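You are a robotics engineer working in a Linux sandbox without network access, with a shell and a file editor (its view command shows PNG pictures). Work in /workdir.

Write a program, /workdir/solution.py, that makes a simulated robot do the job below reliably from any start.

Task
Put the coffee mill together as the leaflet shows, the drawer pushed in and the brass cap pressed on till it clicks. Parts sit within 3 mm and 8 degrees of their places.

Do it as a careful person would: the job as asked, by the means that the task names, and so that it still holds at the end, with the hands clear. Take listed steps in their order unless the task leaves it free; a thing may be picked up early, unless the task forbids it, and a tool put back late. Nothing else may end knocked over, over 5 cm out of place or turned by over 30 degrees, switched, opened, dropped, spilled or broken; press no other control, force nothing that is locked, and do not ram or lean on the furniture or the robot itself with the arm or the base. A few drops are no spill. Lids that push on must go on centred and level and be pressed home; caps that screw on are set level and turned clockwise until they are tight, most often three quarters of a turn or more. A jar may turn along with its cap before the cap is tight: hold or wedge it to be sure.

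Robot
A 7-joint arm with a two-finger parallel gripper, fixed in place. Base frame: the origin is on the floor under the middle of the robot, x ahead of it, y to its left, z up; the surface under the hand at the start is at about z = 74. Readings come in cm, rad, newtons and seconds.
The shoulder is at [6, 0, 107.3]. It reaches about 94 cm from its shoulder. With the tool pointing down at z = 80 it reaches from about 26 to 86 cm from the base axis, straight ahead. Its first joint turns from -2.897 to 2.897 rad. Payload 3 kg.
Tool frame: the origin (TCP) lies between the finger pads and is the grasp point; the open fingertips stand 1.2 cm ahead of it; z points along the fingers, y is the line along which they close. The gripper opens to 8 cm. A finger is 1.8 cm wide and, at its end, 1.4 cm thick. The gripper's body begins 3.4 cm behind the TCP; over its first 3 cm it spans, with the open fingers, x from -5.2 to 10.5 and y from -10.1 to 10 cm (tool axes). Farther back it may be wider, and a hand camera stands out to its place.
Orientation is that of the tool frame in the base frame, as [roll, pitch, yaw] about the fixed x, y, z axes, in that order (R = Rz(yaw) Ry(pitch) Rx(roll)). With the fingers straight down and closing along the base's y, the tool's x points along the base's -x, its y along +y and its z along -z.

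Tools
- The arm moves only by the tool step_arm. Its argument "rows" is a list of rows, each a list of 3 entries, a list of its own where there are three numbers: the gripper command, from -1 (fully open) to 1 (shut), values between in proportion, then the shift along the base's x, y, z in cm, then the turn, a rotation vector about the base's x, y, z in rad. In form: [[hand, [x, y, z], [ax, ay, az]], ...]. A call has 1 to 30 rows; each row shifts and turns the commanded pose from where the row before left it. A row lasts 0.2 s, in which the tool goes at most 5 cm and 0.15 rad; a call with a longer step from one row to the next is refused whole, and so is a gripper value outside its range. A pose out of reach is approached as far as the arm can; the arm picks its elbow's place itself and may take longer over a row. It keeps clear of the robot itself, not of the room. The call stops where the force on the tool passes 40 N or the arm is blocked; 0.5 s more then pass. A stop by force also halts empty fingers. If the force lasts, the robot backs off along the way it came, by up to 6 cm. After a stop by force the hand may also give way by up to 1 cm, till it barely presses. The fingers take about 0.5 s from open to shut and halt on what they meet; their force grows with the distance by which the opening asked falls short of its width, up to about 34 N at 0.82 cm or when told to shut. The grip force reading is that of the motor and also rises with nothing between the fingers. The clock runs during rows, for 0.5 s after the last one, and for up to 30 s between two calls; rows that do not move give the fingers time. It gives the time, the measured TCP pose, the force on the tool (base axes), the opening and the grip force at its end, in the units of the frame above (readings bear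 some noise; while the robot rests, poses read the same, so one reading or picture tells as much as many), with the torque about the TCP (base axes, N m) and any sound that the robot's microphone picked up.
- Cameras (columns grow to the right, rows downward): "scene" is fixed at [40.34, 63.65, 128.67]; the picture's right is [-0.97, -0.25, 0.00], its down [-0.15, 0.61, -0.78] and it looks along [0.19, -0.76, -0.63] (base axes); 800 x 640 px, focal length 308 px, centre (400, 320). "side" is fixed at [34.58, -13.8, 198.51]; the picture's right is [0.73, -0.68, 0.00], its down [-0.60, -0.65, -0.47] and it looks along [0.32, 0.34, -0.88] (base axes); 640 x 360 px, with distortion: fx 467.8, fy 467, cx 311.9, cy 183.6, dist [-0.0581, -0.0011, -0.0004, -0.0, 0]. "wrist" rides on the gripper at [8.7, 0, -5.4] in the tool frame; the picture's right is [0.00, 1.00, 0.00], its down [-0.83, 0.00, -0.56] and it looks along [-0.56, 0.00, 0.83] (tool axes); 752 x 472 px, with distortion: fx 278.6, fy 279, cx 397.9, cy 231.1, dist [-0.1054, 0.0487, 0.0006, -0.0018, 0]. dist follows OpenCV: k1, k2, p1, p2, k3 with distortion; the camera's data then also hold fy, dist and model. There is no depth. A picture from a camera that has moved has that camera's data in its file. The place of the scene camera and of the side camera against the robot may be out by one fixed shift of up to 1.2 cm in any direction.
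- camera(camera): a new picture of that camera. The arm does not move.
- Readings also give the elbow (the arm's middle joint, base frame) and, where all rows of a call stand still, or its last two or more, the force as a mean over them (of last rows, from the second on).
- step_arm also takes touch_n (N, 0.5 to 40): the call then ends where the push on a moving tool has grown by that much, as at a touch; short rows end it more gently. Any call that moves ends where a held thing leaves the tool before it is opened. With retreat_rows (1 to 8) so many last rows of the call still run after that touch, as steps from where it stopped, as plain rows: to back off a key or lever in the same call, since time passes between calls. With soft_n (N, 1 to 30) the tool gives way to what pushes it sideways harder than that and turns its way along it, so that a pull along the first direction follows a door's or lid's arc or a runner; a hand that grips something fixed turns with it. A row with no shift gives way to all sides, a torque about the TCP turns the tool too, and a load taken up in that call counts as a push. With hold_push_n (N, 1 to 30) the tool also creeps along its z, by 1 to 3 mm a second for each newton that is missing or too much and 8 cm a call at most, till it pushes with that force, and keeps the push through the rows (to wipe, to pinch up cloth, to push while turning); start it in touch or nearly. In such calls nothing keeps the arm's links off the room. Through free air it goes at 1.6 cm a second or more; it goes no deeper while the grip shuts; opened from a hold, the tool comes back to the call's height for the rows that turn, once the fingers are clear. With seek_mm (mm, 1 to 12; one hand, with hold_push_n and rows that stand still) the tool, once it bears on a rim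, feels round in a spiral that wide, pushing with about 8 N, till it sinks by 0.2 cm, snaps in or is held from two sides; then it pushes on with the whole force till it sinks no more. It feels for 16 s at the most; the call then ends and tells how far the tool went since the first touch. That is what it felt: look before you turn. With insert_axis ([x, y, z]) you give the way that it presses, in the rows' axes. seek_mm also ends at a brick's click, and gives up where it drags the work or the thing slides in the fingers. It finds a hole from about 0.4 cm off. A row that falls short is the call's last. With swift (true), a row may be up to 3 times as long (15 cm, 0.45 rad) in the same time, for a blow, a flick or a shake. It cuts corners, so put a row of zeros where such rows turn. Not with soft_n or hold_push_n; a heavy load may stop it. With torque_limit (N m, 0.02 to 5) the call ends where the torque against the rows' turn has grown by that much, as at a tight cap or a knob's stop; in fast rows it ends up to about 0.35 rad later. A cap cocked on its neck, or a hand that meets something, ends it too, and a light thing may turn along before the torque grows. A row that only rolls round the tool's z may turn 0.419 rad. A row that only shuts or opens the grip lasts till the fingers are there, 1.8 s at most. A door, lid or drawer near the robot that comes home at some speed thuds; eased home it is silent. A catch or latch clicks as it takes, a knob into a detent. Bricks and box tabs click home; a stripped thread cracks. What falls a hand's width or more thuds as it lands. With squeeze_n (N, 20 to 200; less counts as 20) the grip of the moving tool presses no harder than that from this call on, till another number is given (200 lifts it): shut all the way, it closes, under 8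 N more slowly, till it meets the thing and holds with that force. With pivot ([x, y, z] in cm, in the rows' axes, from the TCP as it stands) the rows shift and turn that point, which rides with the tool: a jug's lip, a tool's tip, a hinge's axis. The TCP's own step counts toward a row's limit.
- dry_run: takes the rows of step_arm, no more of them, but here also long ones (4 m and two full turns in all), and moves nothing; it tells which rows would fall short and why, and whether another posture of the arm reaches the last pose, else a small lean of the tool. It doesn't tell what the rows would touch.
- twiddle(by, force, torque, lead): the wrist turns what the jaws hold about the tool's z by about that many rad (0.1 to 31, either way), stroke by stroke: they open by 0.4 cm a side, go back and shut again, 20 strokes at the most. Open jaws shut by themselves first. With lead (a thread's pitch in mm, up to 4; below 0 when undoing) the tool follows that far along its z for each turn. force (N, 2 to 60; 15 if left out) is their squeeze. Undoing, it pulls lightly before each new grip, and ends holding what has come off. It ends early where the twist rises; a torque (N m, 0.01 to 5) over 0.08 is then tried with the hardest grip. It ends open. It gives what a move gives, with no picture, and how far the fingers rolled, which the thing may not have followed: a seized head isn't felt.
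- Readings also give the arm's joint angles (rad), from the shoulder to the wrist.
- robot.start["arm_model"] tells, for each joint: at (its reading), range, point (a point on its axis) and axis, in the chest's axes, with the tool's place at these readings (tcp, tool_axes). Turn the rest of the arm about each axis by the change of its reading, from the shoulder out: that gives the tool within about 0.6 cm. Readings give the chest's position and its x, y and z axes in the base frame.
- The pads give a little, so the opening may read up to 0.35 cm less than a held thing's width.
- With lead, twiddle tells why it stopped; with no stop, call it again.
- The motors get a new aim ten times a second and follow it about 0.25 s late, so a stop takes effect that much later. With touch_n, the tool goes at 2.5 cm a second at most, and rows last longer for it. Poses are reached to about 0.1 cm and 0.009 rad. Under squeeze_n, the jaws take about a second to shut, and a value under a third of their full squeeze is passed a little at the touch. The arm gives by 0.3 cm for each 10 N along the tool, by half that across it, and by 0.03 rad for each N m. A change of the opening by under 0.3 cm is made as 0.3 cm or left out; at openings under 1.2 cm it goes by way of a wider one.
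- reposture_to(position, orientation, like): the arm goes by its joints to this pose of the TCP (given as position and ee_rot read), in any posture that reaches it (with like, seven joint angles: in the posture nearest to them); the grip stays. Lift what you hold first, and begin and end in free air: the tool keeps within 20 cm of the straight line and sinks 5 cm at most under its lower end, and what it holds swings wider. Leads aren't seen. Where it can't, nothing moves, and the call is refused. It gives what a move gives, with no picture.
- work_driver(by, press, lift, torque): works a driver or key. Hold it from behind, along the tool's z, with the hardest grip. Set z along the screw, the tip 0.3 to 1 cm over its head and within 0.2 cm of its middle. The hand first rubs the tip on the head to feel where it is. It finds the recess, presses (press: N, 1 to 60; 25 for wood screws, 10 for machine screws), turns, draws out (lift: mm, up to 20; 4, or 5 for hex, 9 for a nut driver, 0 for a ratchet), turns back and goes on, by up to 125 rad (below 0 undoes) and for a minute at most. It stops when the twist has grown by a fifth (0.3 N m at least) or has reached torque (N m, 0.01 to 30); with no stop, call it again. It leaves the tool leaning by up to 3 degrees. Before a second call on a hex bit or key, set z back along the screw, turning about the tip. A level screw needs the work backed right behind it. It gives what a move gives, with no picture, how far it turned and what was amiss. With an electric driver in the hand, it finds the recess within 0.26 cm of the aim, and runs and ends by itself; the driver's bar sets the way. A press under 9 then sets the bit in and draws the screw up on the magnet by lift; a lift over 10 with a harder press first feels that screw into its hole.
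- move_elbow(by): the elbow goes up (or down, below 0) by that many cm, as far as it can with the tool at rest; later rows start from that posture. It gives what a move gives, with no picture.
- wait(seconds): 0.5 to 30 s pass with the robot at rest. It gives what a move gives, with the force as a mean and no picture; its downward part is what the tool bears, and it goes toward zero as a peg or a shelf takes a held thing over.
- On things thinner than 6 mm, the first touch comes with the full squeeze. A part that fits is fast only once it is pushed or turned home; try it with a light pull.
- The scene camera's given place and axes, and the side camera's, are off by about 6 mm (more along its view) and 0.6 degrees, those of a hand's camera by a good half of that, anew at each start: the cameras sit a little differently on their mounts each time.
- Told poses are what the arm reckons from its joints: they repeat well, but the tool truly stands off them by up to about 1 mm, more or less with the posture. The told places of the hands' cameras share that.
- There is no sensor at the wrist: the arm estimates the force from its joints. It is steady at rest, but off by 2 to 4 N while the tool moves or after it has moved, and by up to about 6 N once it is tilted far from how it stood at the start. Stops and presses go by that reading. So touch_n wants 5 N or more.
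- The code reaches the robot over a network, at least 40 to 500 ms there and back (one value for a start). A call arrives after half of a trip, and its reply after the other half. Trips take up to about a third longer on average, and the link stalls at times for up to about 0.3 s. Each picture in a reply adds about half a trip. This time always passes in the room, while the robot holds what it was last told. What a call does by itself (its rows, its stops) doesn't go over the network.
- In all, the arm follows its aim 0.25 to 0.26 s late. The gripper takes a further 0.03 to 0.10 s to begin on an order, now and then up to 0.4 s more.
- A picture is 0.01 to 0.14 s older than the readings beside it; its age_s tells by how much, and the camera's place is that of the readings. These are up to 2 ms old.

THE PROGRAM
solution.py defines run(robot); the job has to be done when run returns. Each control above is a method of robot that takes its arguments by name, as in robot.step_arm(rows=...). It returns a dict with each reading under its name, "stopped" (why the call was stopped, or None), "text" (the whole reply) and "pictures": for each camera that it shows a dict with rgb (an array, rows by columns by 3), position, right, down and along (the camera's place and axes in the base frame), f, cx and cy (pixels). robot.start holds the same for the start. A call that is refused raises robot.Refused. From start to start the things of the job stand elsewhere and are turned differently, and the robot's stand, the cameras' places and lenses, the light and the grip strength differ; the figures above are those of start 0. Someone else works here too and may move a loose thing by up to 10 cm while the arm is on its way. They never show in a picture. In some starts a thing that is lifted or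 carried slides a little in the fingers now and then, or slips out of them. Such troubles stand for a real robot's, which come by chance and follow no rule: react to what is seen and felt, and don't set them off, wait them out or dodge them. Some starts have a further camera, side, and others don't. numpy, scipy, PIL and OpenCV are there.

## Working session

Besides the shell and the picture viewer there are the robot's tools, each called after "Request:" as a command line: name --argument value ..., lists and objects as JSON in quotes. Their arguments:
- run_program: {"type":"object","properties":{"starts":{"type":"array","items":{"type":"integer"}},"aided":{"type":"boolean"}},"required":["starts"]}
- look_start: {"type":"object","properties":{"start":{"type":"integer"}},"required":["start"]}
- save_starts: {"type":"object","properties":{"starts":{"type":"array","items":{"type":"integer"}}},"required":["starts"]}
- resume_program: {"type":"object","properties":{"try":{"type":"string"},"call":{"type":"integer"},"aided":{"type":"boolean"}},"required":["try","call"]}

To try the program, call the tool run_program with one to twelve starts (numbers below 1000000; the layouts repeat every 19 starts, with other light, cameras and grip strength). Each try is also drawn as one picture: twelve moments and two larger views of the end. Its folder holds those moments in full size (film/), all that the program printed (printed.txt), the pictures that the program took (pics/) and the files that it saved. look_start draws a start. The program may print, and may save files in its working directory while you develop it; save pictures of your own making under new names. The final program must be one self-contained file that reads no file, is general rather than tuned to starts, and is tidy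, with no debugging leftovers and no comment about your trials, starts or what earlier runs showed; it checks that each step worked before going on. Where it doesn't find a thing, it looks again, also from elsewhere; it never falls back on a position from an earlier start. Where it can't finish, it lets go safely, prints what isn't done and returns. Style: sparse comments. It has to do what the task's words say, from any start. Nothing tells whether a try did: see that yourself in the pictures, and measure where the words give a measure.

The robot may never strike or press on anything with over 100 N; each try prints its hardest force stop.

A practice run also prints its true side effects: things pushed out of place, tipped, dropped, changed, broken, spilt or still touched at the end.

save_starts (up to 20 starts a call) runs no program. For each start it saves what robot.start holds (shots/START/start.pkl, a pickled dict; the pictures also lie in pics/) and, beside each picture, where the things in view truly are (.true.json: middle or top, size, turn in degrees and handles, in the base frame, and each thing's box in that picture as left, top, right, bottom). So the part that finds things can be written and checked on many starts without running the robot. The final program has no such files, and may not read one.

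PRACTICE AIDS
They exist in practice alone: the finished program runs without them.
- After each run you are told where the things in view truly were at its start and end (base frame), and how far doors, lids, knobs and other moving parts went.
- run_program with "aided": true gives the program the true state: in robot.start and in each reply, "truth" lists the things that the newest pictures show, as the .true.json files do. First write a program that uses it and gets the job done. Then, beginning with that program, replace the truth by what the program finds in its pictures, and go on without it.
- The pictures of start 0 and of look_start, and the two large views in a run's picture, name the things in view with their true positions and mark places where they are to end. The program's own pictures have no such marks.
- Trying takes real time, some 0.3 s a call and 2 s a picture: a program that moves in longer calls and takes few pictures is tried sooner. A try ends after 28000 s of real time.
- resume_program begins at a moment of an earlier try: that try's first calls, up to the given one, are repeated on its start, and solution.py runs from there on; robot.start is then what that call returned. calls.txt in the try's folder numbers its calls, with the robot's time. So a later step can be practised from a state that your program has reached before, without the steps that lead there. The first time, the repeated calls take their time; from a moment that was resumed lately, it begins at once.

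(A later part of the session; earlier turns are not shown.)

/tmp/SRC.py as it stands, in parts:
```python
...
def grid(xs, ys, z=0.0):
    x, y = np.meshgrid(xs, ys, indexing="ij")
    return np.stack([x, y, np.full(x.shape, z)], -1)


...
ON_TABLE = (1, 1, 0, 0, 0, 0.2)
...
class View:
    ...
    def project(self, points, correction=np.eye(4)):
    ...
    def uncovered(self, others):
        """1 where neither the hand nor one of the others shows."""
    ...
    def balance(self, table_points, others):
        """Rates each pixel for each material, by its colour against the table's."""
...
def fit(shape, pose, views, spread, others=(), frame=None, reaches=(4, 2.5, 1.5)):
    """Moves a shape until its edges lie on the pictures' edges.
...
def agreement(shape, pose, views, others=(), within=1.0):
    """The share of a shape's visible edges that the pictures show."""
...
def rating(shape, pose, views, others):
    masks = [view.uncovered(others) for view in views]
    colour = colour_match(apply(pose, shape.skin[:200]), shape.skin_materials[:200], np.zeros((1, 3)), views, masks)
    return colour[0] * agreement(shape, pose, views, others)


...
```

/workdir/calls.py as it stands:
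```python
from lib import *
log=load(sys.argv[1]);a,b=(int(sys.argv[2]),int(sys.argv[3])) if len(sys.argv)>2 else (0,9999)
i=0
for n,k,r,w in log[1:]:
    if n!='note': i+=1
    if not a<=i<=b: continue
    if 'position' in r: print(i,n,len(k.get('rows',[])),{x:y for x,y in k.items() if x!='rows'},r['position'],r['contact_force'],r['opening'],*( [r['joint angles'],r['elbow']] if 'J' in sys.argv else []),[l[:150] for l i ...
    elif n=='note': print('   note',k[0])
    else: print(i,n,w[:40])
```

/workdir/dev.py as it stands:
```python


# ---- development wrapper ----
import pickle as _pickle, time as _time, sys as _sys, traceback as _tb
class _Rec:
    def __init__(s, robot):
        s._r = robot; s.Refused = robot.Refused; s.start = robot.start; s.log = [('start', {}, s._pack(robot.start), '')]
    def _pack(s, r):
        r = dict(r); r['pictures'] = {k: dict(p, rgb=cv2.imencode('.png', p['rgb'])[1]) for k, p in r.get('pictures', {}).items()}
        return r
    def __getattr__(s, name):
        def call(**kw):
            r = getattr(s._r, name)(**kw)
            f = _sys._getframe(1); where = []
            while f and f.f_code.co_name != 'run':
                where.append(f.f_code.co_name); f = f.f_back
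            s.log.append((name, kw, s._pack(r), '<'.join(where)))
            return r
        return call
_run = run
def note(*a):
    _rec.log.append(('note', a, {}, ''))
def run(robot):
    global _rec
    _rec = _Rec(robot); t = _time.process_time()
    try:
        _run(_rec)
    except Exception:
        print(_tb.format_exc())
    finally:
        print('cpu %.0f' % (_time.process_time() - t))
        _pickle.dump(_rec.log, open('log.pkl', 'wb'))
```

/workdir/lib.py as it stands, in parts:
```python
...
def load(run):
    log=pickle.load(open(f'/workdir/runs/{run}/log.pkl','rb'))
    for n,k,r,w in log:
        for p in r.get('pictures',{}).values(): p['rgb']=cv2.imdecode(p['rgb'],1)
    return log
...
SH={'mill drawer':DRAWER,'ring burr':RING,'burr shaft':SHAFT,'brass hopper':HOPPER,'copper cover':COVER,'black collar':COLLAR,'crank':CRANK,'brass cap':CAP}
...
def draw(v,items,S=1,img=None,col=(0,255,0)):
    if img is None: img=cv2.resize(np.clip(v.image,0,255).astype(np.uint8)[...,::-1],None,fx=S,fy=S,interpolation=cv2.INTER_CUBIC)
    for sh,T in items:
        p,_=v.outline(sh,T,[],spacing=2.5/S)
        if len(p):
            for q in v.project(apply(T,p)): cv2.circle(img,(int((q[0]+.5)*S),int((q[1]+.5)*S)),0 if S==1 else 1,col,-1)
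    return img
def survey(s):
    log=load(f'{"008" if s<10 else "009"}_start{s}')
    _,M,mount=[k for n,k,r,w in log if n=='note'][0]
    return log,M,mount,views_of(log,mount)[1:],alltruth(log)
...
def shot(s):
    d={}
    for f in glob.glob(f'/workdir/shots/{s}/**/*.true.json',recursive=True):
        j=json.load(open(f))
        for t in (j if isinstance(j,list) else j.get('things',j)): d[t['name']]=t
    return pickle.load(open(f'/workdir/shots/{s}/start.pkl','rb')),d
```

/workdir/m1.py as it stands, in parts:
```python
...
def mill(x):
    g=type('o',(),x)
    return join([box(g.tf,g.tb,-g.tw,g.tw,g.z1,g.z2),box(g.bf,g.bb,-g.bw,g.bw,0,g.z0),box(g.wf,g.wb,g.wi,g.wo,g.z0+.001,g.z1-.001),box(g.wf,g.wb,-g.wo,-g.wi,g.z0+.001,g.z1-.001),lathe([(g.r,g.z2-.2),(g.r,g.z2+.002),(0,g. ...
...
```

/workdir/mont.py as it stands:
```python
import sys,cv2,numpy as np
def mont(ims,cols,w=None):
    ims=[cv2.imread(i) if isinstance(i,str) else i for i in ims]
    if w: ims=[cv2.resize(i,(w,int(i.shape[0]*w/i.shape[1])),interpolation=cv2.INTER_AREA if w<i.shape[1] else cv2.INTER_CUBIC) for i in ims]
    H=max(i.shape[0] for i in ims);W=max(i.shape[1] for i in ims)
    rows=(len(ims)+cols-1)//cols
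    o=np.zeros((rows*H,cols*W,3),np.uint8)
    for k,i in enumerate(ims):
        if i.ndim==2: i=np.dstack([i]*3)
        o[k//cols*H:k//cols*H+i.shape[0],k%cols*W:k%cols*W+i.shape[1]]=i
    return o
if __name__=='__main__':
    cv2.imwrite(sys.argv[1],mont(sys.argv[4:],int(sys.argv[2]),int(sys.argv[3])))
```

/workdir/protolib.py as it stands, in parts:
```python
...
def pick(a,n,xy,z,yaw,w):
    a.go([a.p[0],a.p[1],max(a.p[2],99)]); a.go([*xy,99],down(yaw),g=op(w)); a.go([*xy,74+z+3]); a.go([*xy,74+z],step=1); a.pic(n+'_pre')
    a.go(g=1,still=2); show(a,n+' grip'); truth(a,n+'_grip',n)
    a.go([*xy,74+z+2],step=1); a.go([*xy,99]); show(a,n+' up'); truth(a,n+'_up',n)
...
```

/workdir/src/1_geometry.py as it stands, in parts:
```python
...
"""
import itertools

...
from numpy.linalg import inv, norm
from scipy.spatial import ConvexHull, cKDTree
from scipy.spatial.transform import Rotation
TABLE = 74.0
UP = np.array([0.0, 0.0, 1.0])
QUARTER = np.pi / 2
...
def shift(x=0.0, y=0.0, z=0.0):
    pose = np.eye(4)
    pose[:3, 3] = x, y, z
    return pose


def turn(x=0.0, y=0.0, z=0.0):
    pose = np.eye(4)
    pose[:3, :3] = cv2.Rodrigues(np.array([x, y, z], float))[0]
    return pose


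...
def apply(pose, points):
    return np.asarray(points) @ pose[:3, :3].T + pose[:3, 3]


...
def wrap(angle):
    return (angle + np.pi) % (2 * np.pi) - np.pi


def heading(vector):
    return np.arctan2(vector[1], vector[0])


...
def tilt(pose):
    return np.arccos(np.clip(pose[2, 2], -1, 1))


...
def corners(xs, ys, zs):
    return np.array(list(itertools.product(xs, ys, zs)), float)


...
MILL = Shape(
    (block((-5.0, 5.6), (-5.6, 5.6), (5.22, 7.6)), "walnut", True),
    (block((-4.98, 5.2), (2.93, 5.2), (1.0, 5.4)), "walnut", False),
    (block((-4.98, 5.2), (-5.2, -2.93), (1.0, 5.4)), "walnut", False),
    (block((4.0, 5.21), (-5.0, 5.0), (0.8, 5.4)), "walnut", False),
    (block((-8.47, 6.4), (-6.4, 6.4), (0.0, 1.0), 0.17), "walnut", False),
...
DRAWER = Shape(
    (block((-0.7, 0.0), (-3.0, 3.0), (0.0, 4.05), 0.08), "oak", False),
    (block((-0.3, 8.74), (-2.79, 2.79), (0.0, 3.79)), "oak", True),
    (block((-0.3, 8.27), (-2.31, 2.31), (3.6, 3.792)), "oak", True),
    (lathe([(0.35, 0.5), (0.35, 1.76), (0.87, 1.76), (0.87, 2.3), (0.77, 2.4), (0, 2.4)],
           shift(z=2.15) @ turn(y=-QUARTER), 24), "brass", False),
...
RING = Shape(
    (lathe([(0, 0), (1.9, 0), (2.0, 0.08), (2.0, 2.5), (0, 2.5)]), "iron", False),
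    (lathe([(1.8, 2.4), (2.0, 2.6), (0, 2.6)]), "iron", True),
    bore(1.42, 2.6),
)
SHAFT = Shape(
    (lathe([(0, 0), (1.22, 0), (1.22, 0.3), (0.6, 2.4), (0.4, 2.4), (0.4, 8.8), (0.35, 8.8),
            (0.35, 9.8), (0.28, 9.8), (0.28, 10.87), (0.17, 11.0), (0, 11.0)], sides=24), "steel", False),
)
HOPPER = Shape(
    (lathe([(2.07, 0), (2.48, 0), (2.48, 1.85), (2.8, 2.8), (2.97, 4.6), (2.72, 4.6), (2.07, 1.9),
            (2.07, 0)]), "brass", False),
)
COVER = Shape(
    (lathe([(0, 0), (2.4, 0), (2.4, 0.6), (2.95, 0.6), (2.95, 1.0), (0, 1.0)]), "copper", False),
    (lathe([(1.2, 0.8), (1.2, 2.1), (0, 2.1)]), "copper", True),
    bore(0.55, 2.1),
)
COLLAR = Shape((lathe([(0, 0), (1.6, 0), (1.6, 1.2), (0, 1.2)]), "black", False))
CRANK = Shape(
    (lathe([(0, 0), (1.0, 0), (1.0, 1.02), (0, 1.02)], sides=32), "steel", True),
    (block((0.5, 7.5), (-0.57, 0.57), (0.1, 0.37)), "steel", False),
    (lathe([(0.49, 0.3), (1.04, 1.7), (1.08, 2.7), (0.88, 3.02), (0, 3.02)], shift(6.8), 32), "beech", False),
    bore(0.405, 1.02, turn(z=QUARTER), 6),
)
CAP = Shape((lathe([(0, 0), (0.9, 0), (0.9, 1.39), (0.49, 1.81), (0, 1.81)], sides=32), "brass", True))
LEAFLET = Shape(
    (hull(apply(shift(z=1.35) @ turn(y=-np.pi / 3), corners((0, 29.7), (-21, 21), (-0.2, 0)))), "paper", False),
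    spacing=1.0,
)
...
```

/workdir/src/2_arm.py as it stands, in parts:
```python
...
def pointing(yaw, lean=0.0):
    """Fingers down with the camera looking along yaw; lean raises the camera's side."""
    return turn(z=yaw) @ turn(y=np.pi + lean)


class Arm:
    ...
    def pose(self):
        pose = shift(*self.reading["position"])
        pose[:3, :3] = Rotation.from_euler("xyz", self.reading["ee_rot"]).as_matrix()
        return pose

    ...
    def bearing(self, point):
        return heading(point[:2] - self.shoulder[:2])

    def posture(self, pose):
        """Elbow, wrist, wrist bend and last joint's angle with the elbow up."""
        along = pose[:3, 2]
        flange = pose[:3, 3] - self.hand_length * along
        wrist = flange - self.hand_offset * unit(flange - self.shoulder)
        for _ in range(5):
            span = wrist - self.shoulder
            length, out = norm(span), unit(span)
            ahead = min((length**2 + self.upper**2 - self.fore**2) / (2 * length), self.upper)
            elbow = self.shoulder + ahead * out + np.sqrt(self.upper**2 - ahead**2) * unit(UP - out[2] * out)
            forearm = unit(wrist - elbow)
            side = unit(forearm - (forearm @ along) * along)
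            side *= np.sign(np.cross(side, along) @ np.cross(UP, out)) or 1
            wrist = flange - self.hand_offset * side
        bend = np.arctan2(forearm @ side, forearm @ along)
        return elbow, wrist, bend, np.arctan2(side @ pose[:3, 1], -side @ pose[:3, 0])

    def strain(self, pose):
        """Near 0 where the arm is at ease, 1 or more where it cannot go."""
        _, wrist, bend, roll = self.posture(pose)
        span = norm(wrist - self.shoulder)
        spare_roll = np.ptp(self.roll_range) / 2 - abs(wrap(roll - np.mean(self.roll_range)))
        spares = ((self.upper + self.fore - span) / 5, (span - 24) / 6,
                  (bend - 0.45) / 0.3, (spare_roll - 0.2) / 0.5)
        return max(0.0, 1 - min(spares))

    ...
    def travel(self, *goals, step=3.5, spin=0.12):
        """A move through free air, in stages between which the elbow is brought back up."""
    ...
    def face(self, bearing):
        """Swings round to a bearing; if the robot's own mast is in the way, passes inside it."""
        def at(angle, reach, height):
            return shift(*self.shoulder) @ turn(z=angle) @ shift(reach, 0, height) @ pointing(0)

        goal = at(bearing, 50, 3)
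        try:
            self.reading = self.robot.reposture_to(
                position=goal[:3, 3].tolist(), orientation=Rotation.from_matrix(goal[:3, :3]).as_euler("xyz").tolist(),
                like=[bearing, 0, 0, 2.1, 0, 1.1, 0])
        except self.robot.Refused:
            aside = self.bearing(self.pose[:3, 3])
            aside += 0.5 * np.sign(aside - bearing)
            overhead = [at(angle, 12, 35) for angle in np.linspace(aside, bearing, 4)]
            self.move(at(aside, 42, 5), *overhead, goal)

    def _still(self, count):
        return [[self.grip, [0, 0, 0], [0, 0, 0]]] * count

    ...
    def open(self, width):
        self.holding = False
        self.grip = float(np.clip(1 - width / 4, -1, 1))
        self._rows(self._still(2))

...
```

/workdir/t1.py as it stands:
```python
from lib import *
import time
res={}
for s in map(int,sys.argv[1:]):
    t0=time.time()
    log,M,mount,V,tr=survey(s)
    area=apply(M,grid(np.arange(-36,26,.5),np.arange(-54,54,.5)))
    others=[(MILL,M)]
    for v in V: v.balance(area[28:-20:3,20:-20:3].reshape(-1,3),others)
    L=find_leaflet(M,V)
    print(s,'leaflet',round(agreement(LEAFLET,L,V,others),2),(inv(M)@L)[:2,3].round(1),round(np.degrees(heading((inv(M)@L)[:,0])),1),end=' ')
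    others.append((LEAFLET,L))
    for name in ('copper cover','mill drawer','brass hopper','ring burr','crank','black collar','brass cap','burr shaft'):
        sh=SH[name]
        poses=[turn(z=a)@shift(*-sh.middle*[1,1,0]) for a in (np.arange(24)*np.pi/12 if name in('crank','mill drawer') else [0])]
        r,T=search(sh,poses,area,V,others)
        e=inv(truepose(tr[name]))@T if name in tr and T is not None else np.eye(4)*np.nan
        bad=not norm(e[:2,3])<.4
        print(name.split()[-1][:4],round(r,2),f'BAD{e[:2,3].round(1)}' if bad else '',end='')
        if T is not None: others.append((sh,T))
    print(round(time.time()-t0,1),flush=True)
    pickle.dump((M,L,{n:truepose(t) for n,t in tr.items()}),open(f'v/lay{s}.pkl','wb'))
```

```bash
cd /workdir && python3 calls.py $(ls runs | tail -1) 0 50 J | grep -v camera | sed 's/{.pos.*like/like/' | cut -c1-290
```

```text
1 step_arm 30 {} [-25.09, 11.5, 121.02] [-1.9, 0.7, 0.0] 7.99 [1.834, -0.955, 0.599, 2.339, 0.478, 1.648, -0.538] [7.21, -22.3, 131.12] ["out of reach, approached as far as the arm can: row 28 (row 28: the arm would meet the robot's body; short by 0.7 cm and 0.0 rad)"] move<face
2 step_arm 10 {} [-25.03, 11.58, 121.02] [-0.9, 0.4, -0.2] 7.99 [1.833, -0.951, 0.597, 2.337, 0.475, 1.649, -0.538] [7.1, -22.22, 131.22] ["out of reach, approached as far as the arm can: row 1 (row 1: the arm would meet the robot's body; short by 3.3 cm and 0.07 rad)"] move<travel
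3 move_elbow 0 {'by': 20} [-25.03, 11.57, 120.93] [-1.8, -0.6, 1.9] 7.99 [2.375, -0.759, 0.283, 2.367, 0.192, 1.513, -0.213] [15.91, -12.79, 135.71] ['out of reach, approached as far as the arm can: row 1'] raise_elbow<travel
4 step_arm 10 {} [-25.01, 11.57, 120.96] [-1.2, 0.9, 1.5] 7.99 [2.374, -0.761, 0.284, 2.367, 0.192, 1.515, -0.215] [15.91, -12.79, 135.71] ["out of reach, approached as far as the arm can: row 1 (row 1: the arm would meet the robot's body; short by 3.5 cm and 0.07 rad)"] move<travel
6 step_arm 12 {} [-25.01, 11.57, 120.96] [-1.1, 0.9, 1.6] 7.99 [2.374, -0.761, 0.284, 2.367, 0.192, 1.515, -0.215] [15.91, -12.79, 135.71] ["out of reach, approached as far as the arm can: row 1 (row 1: the arm would meet the robot's body; short by 2.0 cm and 0.122 rad)"] move<travel
7 step_arm 12 {} [-25.01, 11.57, 120.96] [-1.1, 0.9, 1.5] 7.99 [2.374, -0.761, 0.284, 2.367, 0.192, 1.515, -0.215] [15.91, -12.79, 135.71] ["out of reach, approached as far as the arm can: row 1 (row 1: the arm would meet the robot's body; short by 2.0 cm and 0.122 rad)"] move<travel
9 step_arm 12 {} [-25.01, 11.57, 120.96] [-1.1, 0.9, 1.5] 7.99 [2.374, -0.761, 0.284, 2.367, 0.192, 1.515, -0.215] [15.91, -12.79, 135.71] ["out of reach, approached as far as the arm can: row 1 (row 1: the arm would meet the robot's body; short by 2.1 cm and 0.122 rad)"] move<travel
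10 step_arm 12 {} [-25.01, 11.57, 120.96] [-1.1, 0.9, 1.6] 7.99 [2.374, -0.761, 0.284, 2.367, 0.192, 1.515, -0.215] [15.91, -12.79, 135.71] ["out of reach, approached as far as the arm can: row 1 (row 1: the arm would meet the robot's body; short by 2.1 cm and 0.122 rad)"] move<travel
12 step_arm 8 {} [-25.01, 11.57, 120.96] [-1.1, 0.9, 1.5] 7.99 [2.374, -0.761, 0.284, 2.367, 0.192, 1.515, -0.215] [15.91, -12.79, 135.71] ["out of reach, approached as far as the arm can: row 1 (row 1: the arm would meet the robot's body; short by 3.3 cm and 0.087 rad)"] move<travel
13 step_arm 8 {} [-25.01, 11.57, 120.96] [-1.1, 0.9, 1.5] 7.99 [2.374, -0.761, 0.284, 2.367, 0.192, 1.515, -0.215] [15.91, -12.79, 135.71] ["out of reach, approached as far as the arm can: row 1 (row 1: the arm would meet the robot's body; short by 3.3 cm and 0.087 rad)"] move<travel
15 step_arm 8 {} [-25.01, 11.57, 120.96] [-1.1, 0.9, 1.6] 7.99 [2.374, -0.761, 0.284, 2.367, 0.192, 1.515, -0.215] [15.91, -12.79, 135.71] ["out of reach, approached as far as the arm can: row 1 (row 1: the arm would meet the robot's body; short by 3.4 cm and 0.0 rad)"] move<travel
16 step_arm 8 {} [-25.01, 11.57, 120.96] [-1.1, 0.9, 1.5] 7.99 [2.374, -0.761, 0.284, 2.367, 0.192, 1.515, -0.215] [15.91, -12.79, 135.71] ["out of reach, approached as far as the arm can: row 1 (row 1: the arm would meet the robot's body; short by 3.4 cm and 0.0 rad)"] move<travel
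18 step_arm 13 {} [-25.01, 11.57, 120.96] [-1.1, 0.9, 1.5] 7.99 [2.374, -0.761, 0.284, 2.367, 0.192, 1.515, -0.215] [15.91, -12.79, 135.71] ["out of reach, approached as far as the arm can: row 1 (row 1: the arm would meet the robot's body; short by 3.4 cm and 0.0 rad)"] move<travel
19 step_arm 13 {} [-25.01, 11.57, 120.96] [-1.0, 0.9, 1.5] 7.99 [2.374, -0.761, 0.284, 2.367, 0.192, 1.515, -0.215] [15.91, -12.79, 135.71] ["out of reach, approached as far as the arm can: row 1 (row 1: the arm would meet the robot's body; short by 3.4 cm and 0.0 rad)"] move<travel
21 step_arm 7 {} [-25.01, 11.57, 120.96] [-1.1, 0.9, 1.6] 7.99 [2.374, -0.761, 0.284, 2.367, 0.192, 1.515, -0.215] [15.91, -12.79, 135.71] ["out of reach, approached as far as the arm can: row 1 (row 1: the arm would meet the robot's body; short by 3.4 cm and 0.105 rad)"] move<travel
22 step_arm 7 {} [-25.01, 11.57, 120.96] [-1.1, 0.9, 1.6] 7.99 [2.374, -0.761, 0.284, 2.367, 0.192, 1.515, -0.215] [15.91, -12.79, 135.71] ["out of reach, approached as far as the arm can: row 1 (row 1: the arm would meet the robot's body; short by 3.4 cm and 0.105 rad)"] move<travel
   note mill
24 step_arm 9 {} [-25.01, 11.57, 120.96] [-1.1, 1.0, 1.5] 7.99 [2.374, -0.761, 0.284, 2.367, 0.192, 1.515, -0.215] [15.91, -12.79, 135.71] ["out of reach, approached as far as the arm can: row 1 (row 1: the arm would meet the robot's body; short by 3.4 cm and 0.0 rad)"] move<travel
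25 step_arm 9 {} [-25.01, 11.57, 120.96] [-1.1, 0.9, 1.5] 7.99 [2.374, -0.761, 0.284, 2.367, 0.192, 1.515, -0.215] [15.91, -12.79, 135.71] ["out of reach, approached as far as the arm can: row 1 (row 1: the arm would meet the robot's body; short by 3.4 cm and 0.0 rad)"] move<travel
27 step_arm 10 {} [-25.01, 11.57, 120.96] [-1.1, 1.0, 1.6] 7.99 [2.374, -0.761, 0.284, 2.367, 0.192, 1.515, -0.215] [15.91, -12.79, 135.71] ["out of reach, approached as far as the arm can: row 1 (row 1: the arm would meet the robot's body; short by 3.3 cm and 0.0 rad)"] move<travel
28 step_arm 10 {} [-25.01, 11.57, 120.96] [-1.1, 0.9, 1.4] 7.99 [2.374, -0.761, 0.284, 2.367, 0.192, 1.515, -0.215] [15.91, -12.79, 135.71] ["out of reach, approached as far as the arm can: row 1 (row 1: the arm would meet the robot's body; short by 3.3 cm and 0.0 rad)"] move<travel
```

```bash
cd /workdir && python3 - <<'E'
p='/workdir/src/2_arm.py';s=open(p).read()
a=s.index('            aside = self.bearing');b=s.index('    def _still')
s=s[:a]+'''            start = self.bearing(self.pose[:3, 3])
            aside = np.clip(start + 0.9 * np.sign(start - bearing), -3.1, 3.1)
            away = [at(angle, 45, 5) for angle in np.linspace(start, aside, 3)[1:]]
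            overhead = [at(angle, 12, 38) for angle in np.linspace(aside, bearing, 4)]
            self.travel(*away, *overhead, goal)

'''+s[b:]
open(p,'w').write(s)
E
cat src/1_* src/2_* src/3_* exp2.py dev.py > solution.py
```

```text
(no output)
```

Request:
run_program --starts '[18]' --aided true

```text
start 18: the program ran to its end; ended at 64 s after 30 calls; force stops 0; side effects: none; picture: runs/016_start18/film.png
truly, at the start (base frame, cm): mill drawer middle [9.2, 76.6, 76.0], turned -80.0 degrees; ring burr middle [-11.0, 75.6, 75.3], turned -1.0 degrees; burr shaft middle [3.8, 67.1, 79.5], turned -17.0 degrees; brass hopper middle [47.3, 59.0, 76.3], turned -109.0 degrees; copper cover middle [7.2, 52.8, 75.0], turned 142.0 degrees; black collar middle [26.6, 48.8, 74.6], turned -109.0 degrees; crank middle [23.2, 78.0, 75.5], turned -4.0 degrees; brass cap middle [9.9, 44.5, 74.9], turned -61.0 degrees
truly, at the end (base frame, cm): mill drawer middle [9.2, 76.6, 76.0], turned -80.0 degrees; ring burr middle [-11.0, 75.6, 75.3], turned -1.0 degrees; burr shaft middle [3.8, 67.1, 79.5], turned -17.0 degrees; brass hopper middle [47.3, 59.0, 76.3], turned -109.0 degrees; copper cover middle [7.2, 52.8, 75.0], turned 142.0 degrees; black collar middle [26.6, 48.8, 74.6], turned -109.0 degrees; crank middle [23.2, 78.0, 75.5], turned -4.0 degrees; brass cap middle [9.9, 44.5, 74.9], turned -61.0 degrees
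[0.88 0.88 0.42 0.88 0.38 0.41] [18.99 61.5  74.  ] 90.05 [-0.574 -0.024 -0.109] [-0.0069 -0.001  -0.0054] [0.88, 0.93, 0.82, 0.89, 0.82, 0.91, 0.74]
cpu 1
```

```bash
cd /workdir && python3 calls.py $(ls runs | tail -1) 0 50 J | grep -v camera | sed 's/{.pos.*like/like/; s/out of reach, approached as far as the arm can/OOR/' | cut -c1-200 | head -24
```

```text
1 step_arm 13 {} [-29.72, 25.56, 108.93] [-0.1, 0.3, -0.5] 7.99 [1.419, -0.635, 0.962, 2.354, 0.536, 1.236, 0.557] [-2.99, -13.8, 135.52] [] move<travel<face
2 move_elbow 0 {'by': 20} [-29.72, 25.6, 108.88] [-1.8, 0.5, 2.3] 7.99 [1.454, -0.606, 0.937, 2.358, 0.506, 1.218, 0.585] [-2.2, -13.12, 136.12] ['OOR: row 1'] raise_elbow<travel<face
3 step_arm 12 {} [-36.02, 13.53, 112.35] [-1.6, 0.5, 0.5] 7.99 [1.848, -0.564, 0.836, 2.292, 0.428, 1.279, -0.36] [3.51, -13.39, 137.01] [] move<travel<face
4 move_elbow 0 {'by': 20} [-36.03, 13.57, 112.35] [-0.6, 0.7, 1.3] 7.99 [2.519, -0.372, 0.276, 2.311, 0.11, 1.194, -0.091] [7.99, -4.21, 139.61] ['OOR: row 1'] raise_elbow<travel<face
5 step_arm 12 {} [-20.09, 1.02, 131.2] [-1.4, -1.3, 0.8] 7.99 [2.461, -0.913, 0.302, 2.15, 0.248, 1.871, -0.375] [20.19, -14.61, 132.9] [] move<travel<face
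6 move_elbow 0 {'by': 20} [-20.09, 1.1, 131.2] [-1.0, 0.2, -0.5] 7.99 [2.604, -0.88, 0.239, 2.154, 0.19, 1.85, -0.288] [21.52, -11.5, 133.6] ['OOR: row 1'] raise_elbow<travel<face
7 step_arm 12 {} [-2.56, 7.82, 145.39] [0.3, -0.1, 0.3] 7.99 [2.14, -0.895, 0.052, 1.698, 0.052, 2.335, -0.194] [16.1, -16.72, 133.49] [] move<travel<face
8 step_arm 12 {} [10.17, 19.06, 138.26] [-1.6, 1.1, 0.2] 7.99 [1.763, -0.904, -0.138, 1.962, -0.126, 2.084, 0.265] [10.91, -19.21, 133.2] [] move<travel<face
9 step_arm 12 {} [16.77, 48.83, 110.43] [-0.3, 2.2, 0.3] 7.99 [1.838, -0.188, -0.459, 2.175, -0.087, 1.134, 0.063] [9.21, 2.3, 139.7] [] move<travel<face
10 step_arm 5 {} [19.49, 61.5, 101.96] [0.0, 2.4, 0.2] 7.99 [1.799, 0.325, -0.494, 1.815, 0.182, 1.045, -0.115] [5.89, 17.42, 134.9] [] move<travel
12 step_arm 12 {} [22.27, 61.33, 100.03] [-1.5, 0.4, 0.5] 7.99 [1.904, 0.405, -0.665, 1.806, 0.284, 1.031, 1.175] [4.81, 19.1, 133.8] [] move<travel
14 step_arm 4 {} [16.35, 61.62, 89.96] [-2.1, 0.0, 1.4] 7.99 [1.948, 0.522, -0.585, 1.911, 0.382, 0.824, 1.203] [2.18, 21.91, 131.31] [] move<travel
16 step_arm 12 {} [17.95, 59.64, 89.07] [-0.3, 1.8, 0.0] 7.99 [1.719, 0.443, -0.361, 1.991, 0.225, 0.747, -0.133] [5.9, 20.71, 132.5] [] move<travel
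18 step_arm 13 {} [20.29, 60.92, 89.94] [-0.9, 0.0, 0.0] 7.99 [1.431, 0.445, -0.096, 1.925, 0.058, 0.773, -1.55] [9.7, 20.7, 132.3] [] move<travel
20 step_arm 4 {} [14.49, 62.61, 100.03] [-1.0, 0.9, 0.3] 7.99 [1.522, 0.318, -0.094, 1.831, 0.031, 0.993, -1.433] [7.61, 17.61, 134.69] [] move<travel
22 step_arm 13 {} [18.25, 61.63, 95.99] [-1.2, 0.5, 0.0] 7.99 [1.304, 0.36, 0.079, 1.88, -0.04, 0.908, -2.908] [10.39, 18.29, 133.99] [] move<travel
   note mill
24 step_arm 12 {} [6.13, 57.4, 98.0] [-0.6, 0.3, -0.2] 7.99 [1.524, 0.182, 0.047, 2.084, -0.016, 0.878, -1.3] [6.31, 13.8, 136.91] [] move<travel
25 step_arm 11 {} [-5.06, 53.57, 100.0] [-1.0, 0.2, 0.3] 7.99 [1.667, 0.079, 0.11, 2.166, -0.016, 0.897, 0.215] [4.1, 10.5, 138.19] [] move<travel
27 step_arm 7 {} [19.04, 53.51, 99.99] [-0.1, 0.4, 0.4] 7.99 [1.375, 0.089, -0.044, 2.152, 0.005, 0.899, -0.246] [8.49, 10.69, 138.0] [] move<travel
28 step_arm 7 {} [42.99, 53.56, 100.04] [-0.6, -0.1, 1.9] 7.99 [1.148, 0.382, -0.208, 1.742, 0.093, 1.028, -0.66] [15.39, 16.9, 133.59] [] move<travel
```

```bash
cd /workdir && cat > src/4_plan.py <<'E'


# The parts, and ways to handle them

@dataclass(eq=False)
class Part:
    name: str
    shape: Shape
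    seat: np.ndarray    # its place, in the mill's frame
    entry: float        # how far above its seat it first meets the mill
    width: float        # between the fingers
    floor: float        # the fingertips stay above this height on it
    middle: float       # the height to take it at when it has fallen over
    round: bool = True

    def __str__(self):
        return self.name


PARTS = drawer, ring, shaft, hopper, cover, collar, crank, cap = (
    Part("drawer", DRAWER, shift(-5, 0, 1), 0.0, 5.6, 2.45, 2.0, round=False),
    Part("ring burr", RING, shift(z=6.1), 1.5, 4.0, 1.65, 1.5),
    Part("burr shaft", SHAFT, shift(z=6.1), 2.6, 0.8, 7.0, 7.0),
    Part("hopper", HOPPER, shift(z=7.6), 1.1, 5.9, 2.8, 4.0),
    Part("cover", COVER, shift(z=11.6), 5.5, 2.3, 1.12, 1.5),
    Part("collar", COLLAR, shift(z=13.7), 3.4, 3.1, 0.17, 0.6),
    Part("crank", CRANK, shift(z=14.9) @ turn(z=-QUARTER), 2.2, 2.0, 0.13, 0.5, round=False),
    Part("cap", CAP, shift(z=16.15), 0.95, 1.8, 0.25, 0.8),
)
DRAWER_RUN = 5.2

FINGERTIP = 1.23
HAND = [
    ((-2.0, -10.3, -5.0), (2.0, 10.3, -3.3)),
    ((-3.2, -10.3, -10.5), (3.2, 10.3, -5.0)),
    ((-5.3, -3.0, -9.0), (0.0, 3.0, -4.3)),
    ((6.8, -2.5, -8.5), (11.0, 2.5, -3.3)),
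    ((0.0, -2.0, -13.0), (9.0, 2.0, -7.5)),
    ((-9.0, -3.0, -18.0), (0.0, 3.0, -12.5)),
]
LINK_RADIUS = 5.8
LEANS = np.radians([0, 12, -12, 22, -22, 32, 42, 52])
YAWS = np.radians(np.arange(0, 360, 15))


def hand_boxes(opening):
    half = opening / 2
    finger = np.array([((-0.9, half, -1.2), (0.9, half + 1.7, FINGERTIP)), ((-1.2, half, -3.4), (1.2, half + 2.8, -1.2))])
    return np.r_[HAND, finger, np.sort(finger * [1, -1, 1], axis=1)]


def gap(boxes, points):
    if not len(points):
        return np.inf
    beyond = np.maximum(boxes[:, None, 0] - points, points - boxes[:, None, 1]).clip(0)
    return np.sqrt(np.square(beyond).sum(2).min())


def jaw_opening(part):
    return min(8.0, part.width + 1.6)


def upright(pose):
    return tilt(pose) < 0.2


def grasps(part, pose):
    """Tool poses that take the part where it lies, the fingers closing level."""
    if not part.round:
        across = pose[:3, 1] if abs(pose[2, 1]) < 0.7 else pose[:3, 2]
        yaws = heading(across) + np.array([QUARTER, -QUARTER])
    elif abs(pose[2, 2]) > 0.98:
        yaws = YAWS
    else:
        yaws = heading(pose[:3, 2]) + np.array([0, np.pi])
    along = 2.8 if part is drawer else 0.0
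    for lean in LEANS:
        tip = FINGERTIP * np.cos(lean) + 0.9 * abs(np.sin(lean))
        point = apply(pose, [along, 0, part.floor + tip if upright(pose) else part.middle])
        point[2] = max(point[2], apply(pose, part.shape.points)[:, 2].min() + 0.1 + tip)
        for yaw in yaws:
            yield shift(*point) @ pointing(yaw, lean)


class Bench:
    """What stands where, as far as the pictures have shown, and how the hand gets at it."""

    def __init__(self, arm, mill, leaflet):
        self.arm, self.mill, self.leaflet = arm, mill, leaflet
        self.poses = {}
        self.fitted = []

    def things(self, *without):
        return [(MILL, self.mill), (LEAFLET, self.leaflet)] + [
            (part.shape, pose) for part, pose in self.poses.items() if part not in without]

    def loose(self):
        return [part for part in self.poses if part not in self.fitted]

    def cloud(self, *without):
        points = np.vstack([apply(pose, shape.cloud) for shape, pose in self.things(*without)])
        return points[np.unique((points / 0.5).round(), axis=0, return_index=True)[1]]

    def room(self, tool, opening, cloud):
        """How far the hand and the forearm are from the points and the table."""
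        boxes = hand_boxes(opening)
        local = apply(inv(tool), cloud)
        nearby = (abs(local - [1, 0, -8]) < [14, 14, 13]).all(1)
        elbow, wrist, _, _ = self.arm.posture(tool)
        links = np.r_[apply(tool, [(0, 0, -15), (0, 0, -20), (0, 0, -26)]), np.linspace(wrist, elbow, 8)]
        high = cloud[cloud[:, 2] > links[:, 2].min() - LINK_RADIUS - 4]
        lowest = min(apply(tool, corners(*box.T))[:, 2].min() for box in boxes[:len(HAND)])
        return min(gap(boxes, local[nearby]), gap(np.stack([links, links], 1), high) - LINK_RADIUS,
                   lowest - TABLE, links[:, 2].min() - LINK_RADIUS - TABLE)

    def cost(self, tool, opening, cloud):
        strain = max(self.arm.strain(tool), self.arm.strain(shift(z=8) @ tool))
        room = self.room(tool, opening, cloud) if strain < 1 else 0
        return 3 * strain**2 + 1.5 / min(room, 3) + tilt(tool @ pointing(0)) if room > 0.3 else np.inf

    def passage(self, part, pose, cloud):
        """How much room the part itself has where it is lowered to this pose."""
        box = np.array([part.shape.points.min(0), part.shape.points.max(0) + 30 * UP])
        return gap(box[None], apply(inv(pose), cloud))

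    def plan(self, part, targets, ignoring=()):
        """The easiest way to take the part to one of the targets: (tool at the grasp, target)."""
        cloud, pose = self.cloud(part, *ignoring), self.poses[part]
        picks = [(self.cost(tool, jaw_opening(part), cloud), tool) for tool in grasps(part, pose)]
        least, best = np.inf, None
        for first, tool in sorted(picks, key=lambda pick: pick[0]):
            for target in targets:
                there = target @ inv(pose) @ tool
                rolls = [self.arm.posture(each)[3] for each in (tool, there)]
                total = first + 0.1 * abs(rolls[0]) + 0.25 * abs(rolls[1] - rolls[0])
                if total + 0.5 + tilt(there @ pointing(0)) < least:
                    total += self.cost(there, part.width + 1, cloud)
                    if total < least:
                        least, best = total, (tool, target)
        return best

    def seats(self, part):
        """The poses in which the part is let go at the mill."""
        if part is drawer:
            return [self.mill @ shift(-DRAWER_RUN) @ part.seat]
        return [self.mill @ part.seat @ turn(z=yaw) for yaw in (YAWS[::2] if part.round else [0])]
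E
sed -i 's/^import itertools$/import itertools\nfrom dataclasses import dataclass/; s/ConvexHull, cKDTree/ConvexHull/' src/1_geometry.py
python3 - <<'E'
p='/workdir/src/2_arm.py';s=open(p).read()
s=s.replace('''        return elbow, wrist, bend, np.arctan2(side @ pose[:3, 1], -side @ pose[:3, 0])
''','''        roll, easiest = np.arctan2(side @ pose[:3, 1], -side @ pose[:3, 0]), np.mean(self.roll_range)
        return elbow, wrist, bend, easiest + wrap(roll - easiest)
''').replace('abs(wrap(roll - np.mean(self.roll_range)))','abs(roll - np.mean(self.roll_range))')
open(p,'w').write(s)
p='/workdir/lib.py';s=open(p).read()
s=s.replace('''f'{"008" if s<10 else "009"}_start{s}\'''','''f'{"008" if s<10 else "009" if s<18 else "016"}_start{s}\'''')
open(p,'w').write(s)
E
sed -i 's/np.arange(-36,26,.5)/np.arange(-31,26,.5)/; s/area\[28:/area[18:/' t1.py; cp t1.py tdet.py
cat > t4.py <<'E'
from lib import *
import time,types
NM=dict(zip(SH,PARTS))
for s in map(int,sys.argv[1:]):
    st,_=shot(s);arm=Arm(types.SimpleNamespace(start=st))
    M,L,P=pickle.load(open(f'v/lay{s}.pkl','rb'))
    b=Bench(arm,M,L);b.poses={NM[n]:T for n,T in P.items()}
    t=time.time();print(s,end=' ')
    for part in PARTS:
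        r=b.plan(part,b.seats(part))
        if r is None: print(part.name[:4].upper(),'NONE',end=' | ')
        else:
            tool,tg=r;th=tg@inv(b.poses[part])@tool
            print(part.name[:3],'L%.0f r%.1f>%.1f s%.1f c%.1f/%.1f'%(np.degrees(np.arcsin(tool[2,0])),arm.posture(tool)[3],arm.posture(th)[3],arm.strain(tool),b.room(tool,jaw_opening(part),b.cloud(part)),b.room(th,part.width+1,b.cloud(part))),end=' | ')
        b.poses[part]=M@part.seat;b.fitted.append(part)
    print(round(time.time()-t),flush=True)
E
export OMP_NUM_THREADS=1; python3 tdet.py 0 2 3 4 5 6 9 > /tmp/a & python3 tdet.py 10 11 12 13 17 18 > /tmp/b; wait; cat /tmp/a /tmp/b; python3 t4.py 0 4
```

```text
0 leaflet 0.52 [17.6  5.2] 10.7 cove 0.47 draw 0.42 hopp 0.53 burr 0.6 cran 0.48 coll 0.57 cap 0.37 shaf 0.34 13.3
2 leaflet 0.54 [22.4 -9.4] -1.0 cove 0.44 draw 0.52 hopp 0.58 burr 0.56 cran 0.48 coll 0.69 cap 0.5 shaf 0.61 12.6
3 leaflet 0.46 [16.4  2.3] -0.1 cove 0.51 draw 0.49 hopp 0.5 burr 0.57 cran 0.52 coll 0.67 cap 0.48 shaf 0.49 12.2
4 leaflet 0.44 [14.   6.4] -2.9 cove 0.55 draw 0.41 hopp 0.57 burr 0.6 cran 0.25 BAD[31.6 -6. ]coll 0.7 cap 0.38 shaf 0.6 12.4
5 leaflet 0.49 [21.  -0.7] -5.4 cove 0.53 draw 0.36 BAD[ 8.1 -0.2]hopp 0.65 burr 0.6 cran 0.45 coll 0.58 cap 0.48 shaf 0.55 12.1
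6 leaflet 0.44 [21.3 -3.7] 5.5 cove 0.42 draw 0.56 hopp 0.56 burr 0.51 cran 0.57 coll 0.54 cap 0.59 shaf 0.53 12.8
9 leaflet 0.44 [22.5  6.2] 2.4 cove 0.46 draw 0.47 hopp 0.57 burr 0.48 cran 0.41 coll 0.52 cap 0.18 BAD[-0.2  0.8]shaf 0.62 11.4
10 leaflet 0.47 [20.  -9.7] -8.2 cove 0.46 draw 0.55 hopp 0.52 burr 0.55 cran 0.52 coll 0.58 cap 0.51 shaf 0.5 12.8
11 leaflet 0.44 [21.7  1.1] -1.8 cove 0.53 draw 0.51 hopp 0.54 burr 0.61 cran 0.52 coll 0.57 cap 0.48 shaf 0.54 12.5
12 leaflet 0.46 [18.7  3.8] 0.4 cove 0.54 draw 0.5 hopp 0.45 burr 0.53 cran 0.59 coll 0.6 cap 0.52 shaf 0.47 11.8
13 leaflet 0.33 [17.3  6.3] 1.0 cove 0.55 draw 0.61 hopp 0.58 burr 0.56 cran 0.6 coll 0.59 cap 0.42 shaf 0.45 13.0
17 leaflet 0.48 [21.5 10. ] -7.7 cove 0.49 draw 0.28 hopp 0.5 burr 0.56 cran 0.53 coll 0.43 cap 0.51 shaf 0.59 11.6
18 leaflet 0.52 [23.6 -4.5] -9.0 cove 0.42 draw 0.67 hopp 0.58 burr 0.46 cran 0.58 coll 0.34 cap 0.5 shaf 0.61 12.7
0 dra L-0 r-0.5>-3.4 s1.0 c4.5/0.4 | RING NONE | bur L-0 r-0.1>-0.1 s0.0 c3.8/17.6 | hop L52 r1.5>1.0 s0.3 c2.7/1.0 | cov L22 r0.4>0.5 s0.0 c3.5/0.7 | col L-0 r0.0>0.0 s0.0 c4.7/0.9 | CRAN NONE | cap L12 r-0.1>0.3 s0.0 c2.2/0.8 | 16
4 dra L-0 r1.5>-0.3 s0.9 c7.0/0.6 | RING NONE | bur L-0 r-0.1>0.0 s0.0 c3.9/17.6 | hop L42 r-2.4>-0.9 s1.0 c4.0/0.5 | cov L22 r0.9>0.9 s0.0 c3.7/0.6 | COLL NONE | CRAN NONE | cap L42 r0.8>-1.1 s0.0 c1.4/0.6 | 15
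```

```bash
cd /workdir && cat > t3.py <<'E'
from lib import *
ims=[]
for s,name in ((4,'crank'),(5,'mill drawer'),(9,'brass cap'),(17,'mill drawer')):
    log,M,mount,V,tr=survey(s)
    M,L,P=pickle.load(open(f'v/lay{s}.pkl','rb'))
    area=apply(M,grid(np.arange(-31,26,.5),np.arange(-54,54,.5)))
    others=[(MILL,M),(LEAFLET,L)]+[(SH[n],T) for n,T in P.items() if n!=name and n in('copper cover','brass hopper')]
    for v in V: v.balance(area[18:-20:3,20:-20:3].reshape(-1,3),others)
    masks=[v.uncovered(others) for v in V];sh=SH[name];T=fit(sh,P[name],V,ON_TABLE,others)[0]
    print(s,rating(sh,T,V,others),agreement(sh,T,V,others),[round(float(agreement(sh,T,[v],others)),2) for v in V])
    for v,m in zip(V,masks):
        c=v.project(apply(T,sh.middle)[None])[0].astype(int)
        im=draw(v,[(sh,T)]);lk=(np.dstack([v.likeness['steel'],v.likeness[{'crank':'beech','mill drawer':'oak'}.get(name,'brass')],1-m])*255).astype(np.uint8)
        f=lambda i:cv2.getRectSubPix(i,(140,110),tuple(c.clip(-200,1000).astype(float)))
        ims.append(np.vstack([f(im),f(lk)]))
cv2.imwrite('v/a.png',mont(ims,9,210))
E
python3 t3.py
```

```text
4 0.44870573109419193 0.7621861152141802 [0.81, 0.73, 0.76, 0.0, 0.55, 0.75, 0.71, 0.53, 0.75]
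5 0.4639059351520383 0.7619617224880383 [0.0, 0.42, 0.35, 0.0, 0.79, 0.85, 0.76, 0.71, 0.0]
9 0.3931735665177895 0.8744186046511628 [0.84, 0.87, 0.77, 0.54, 0.81, 0.0, 0.0, 0.45, 0.85]
17 0.2814593088126544 0.77431906614786 [0.0, 0.0, 0.0, 0.0, 0.62, 0.79, 0.57, 0.82, 0.0]
```

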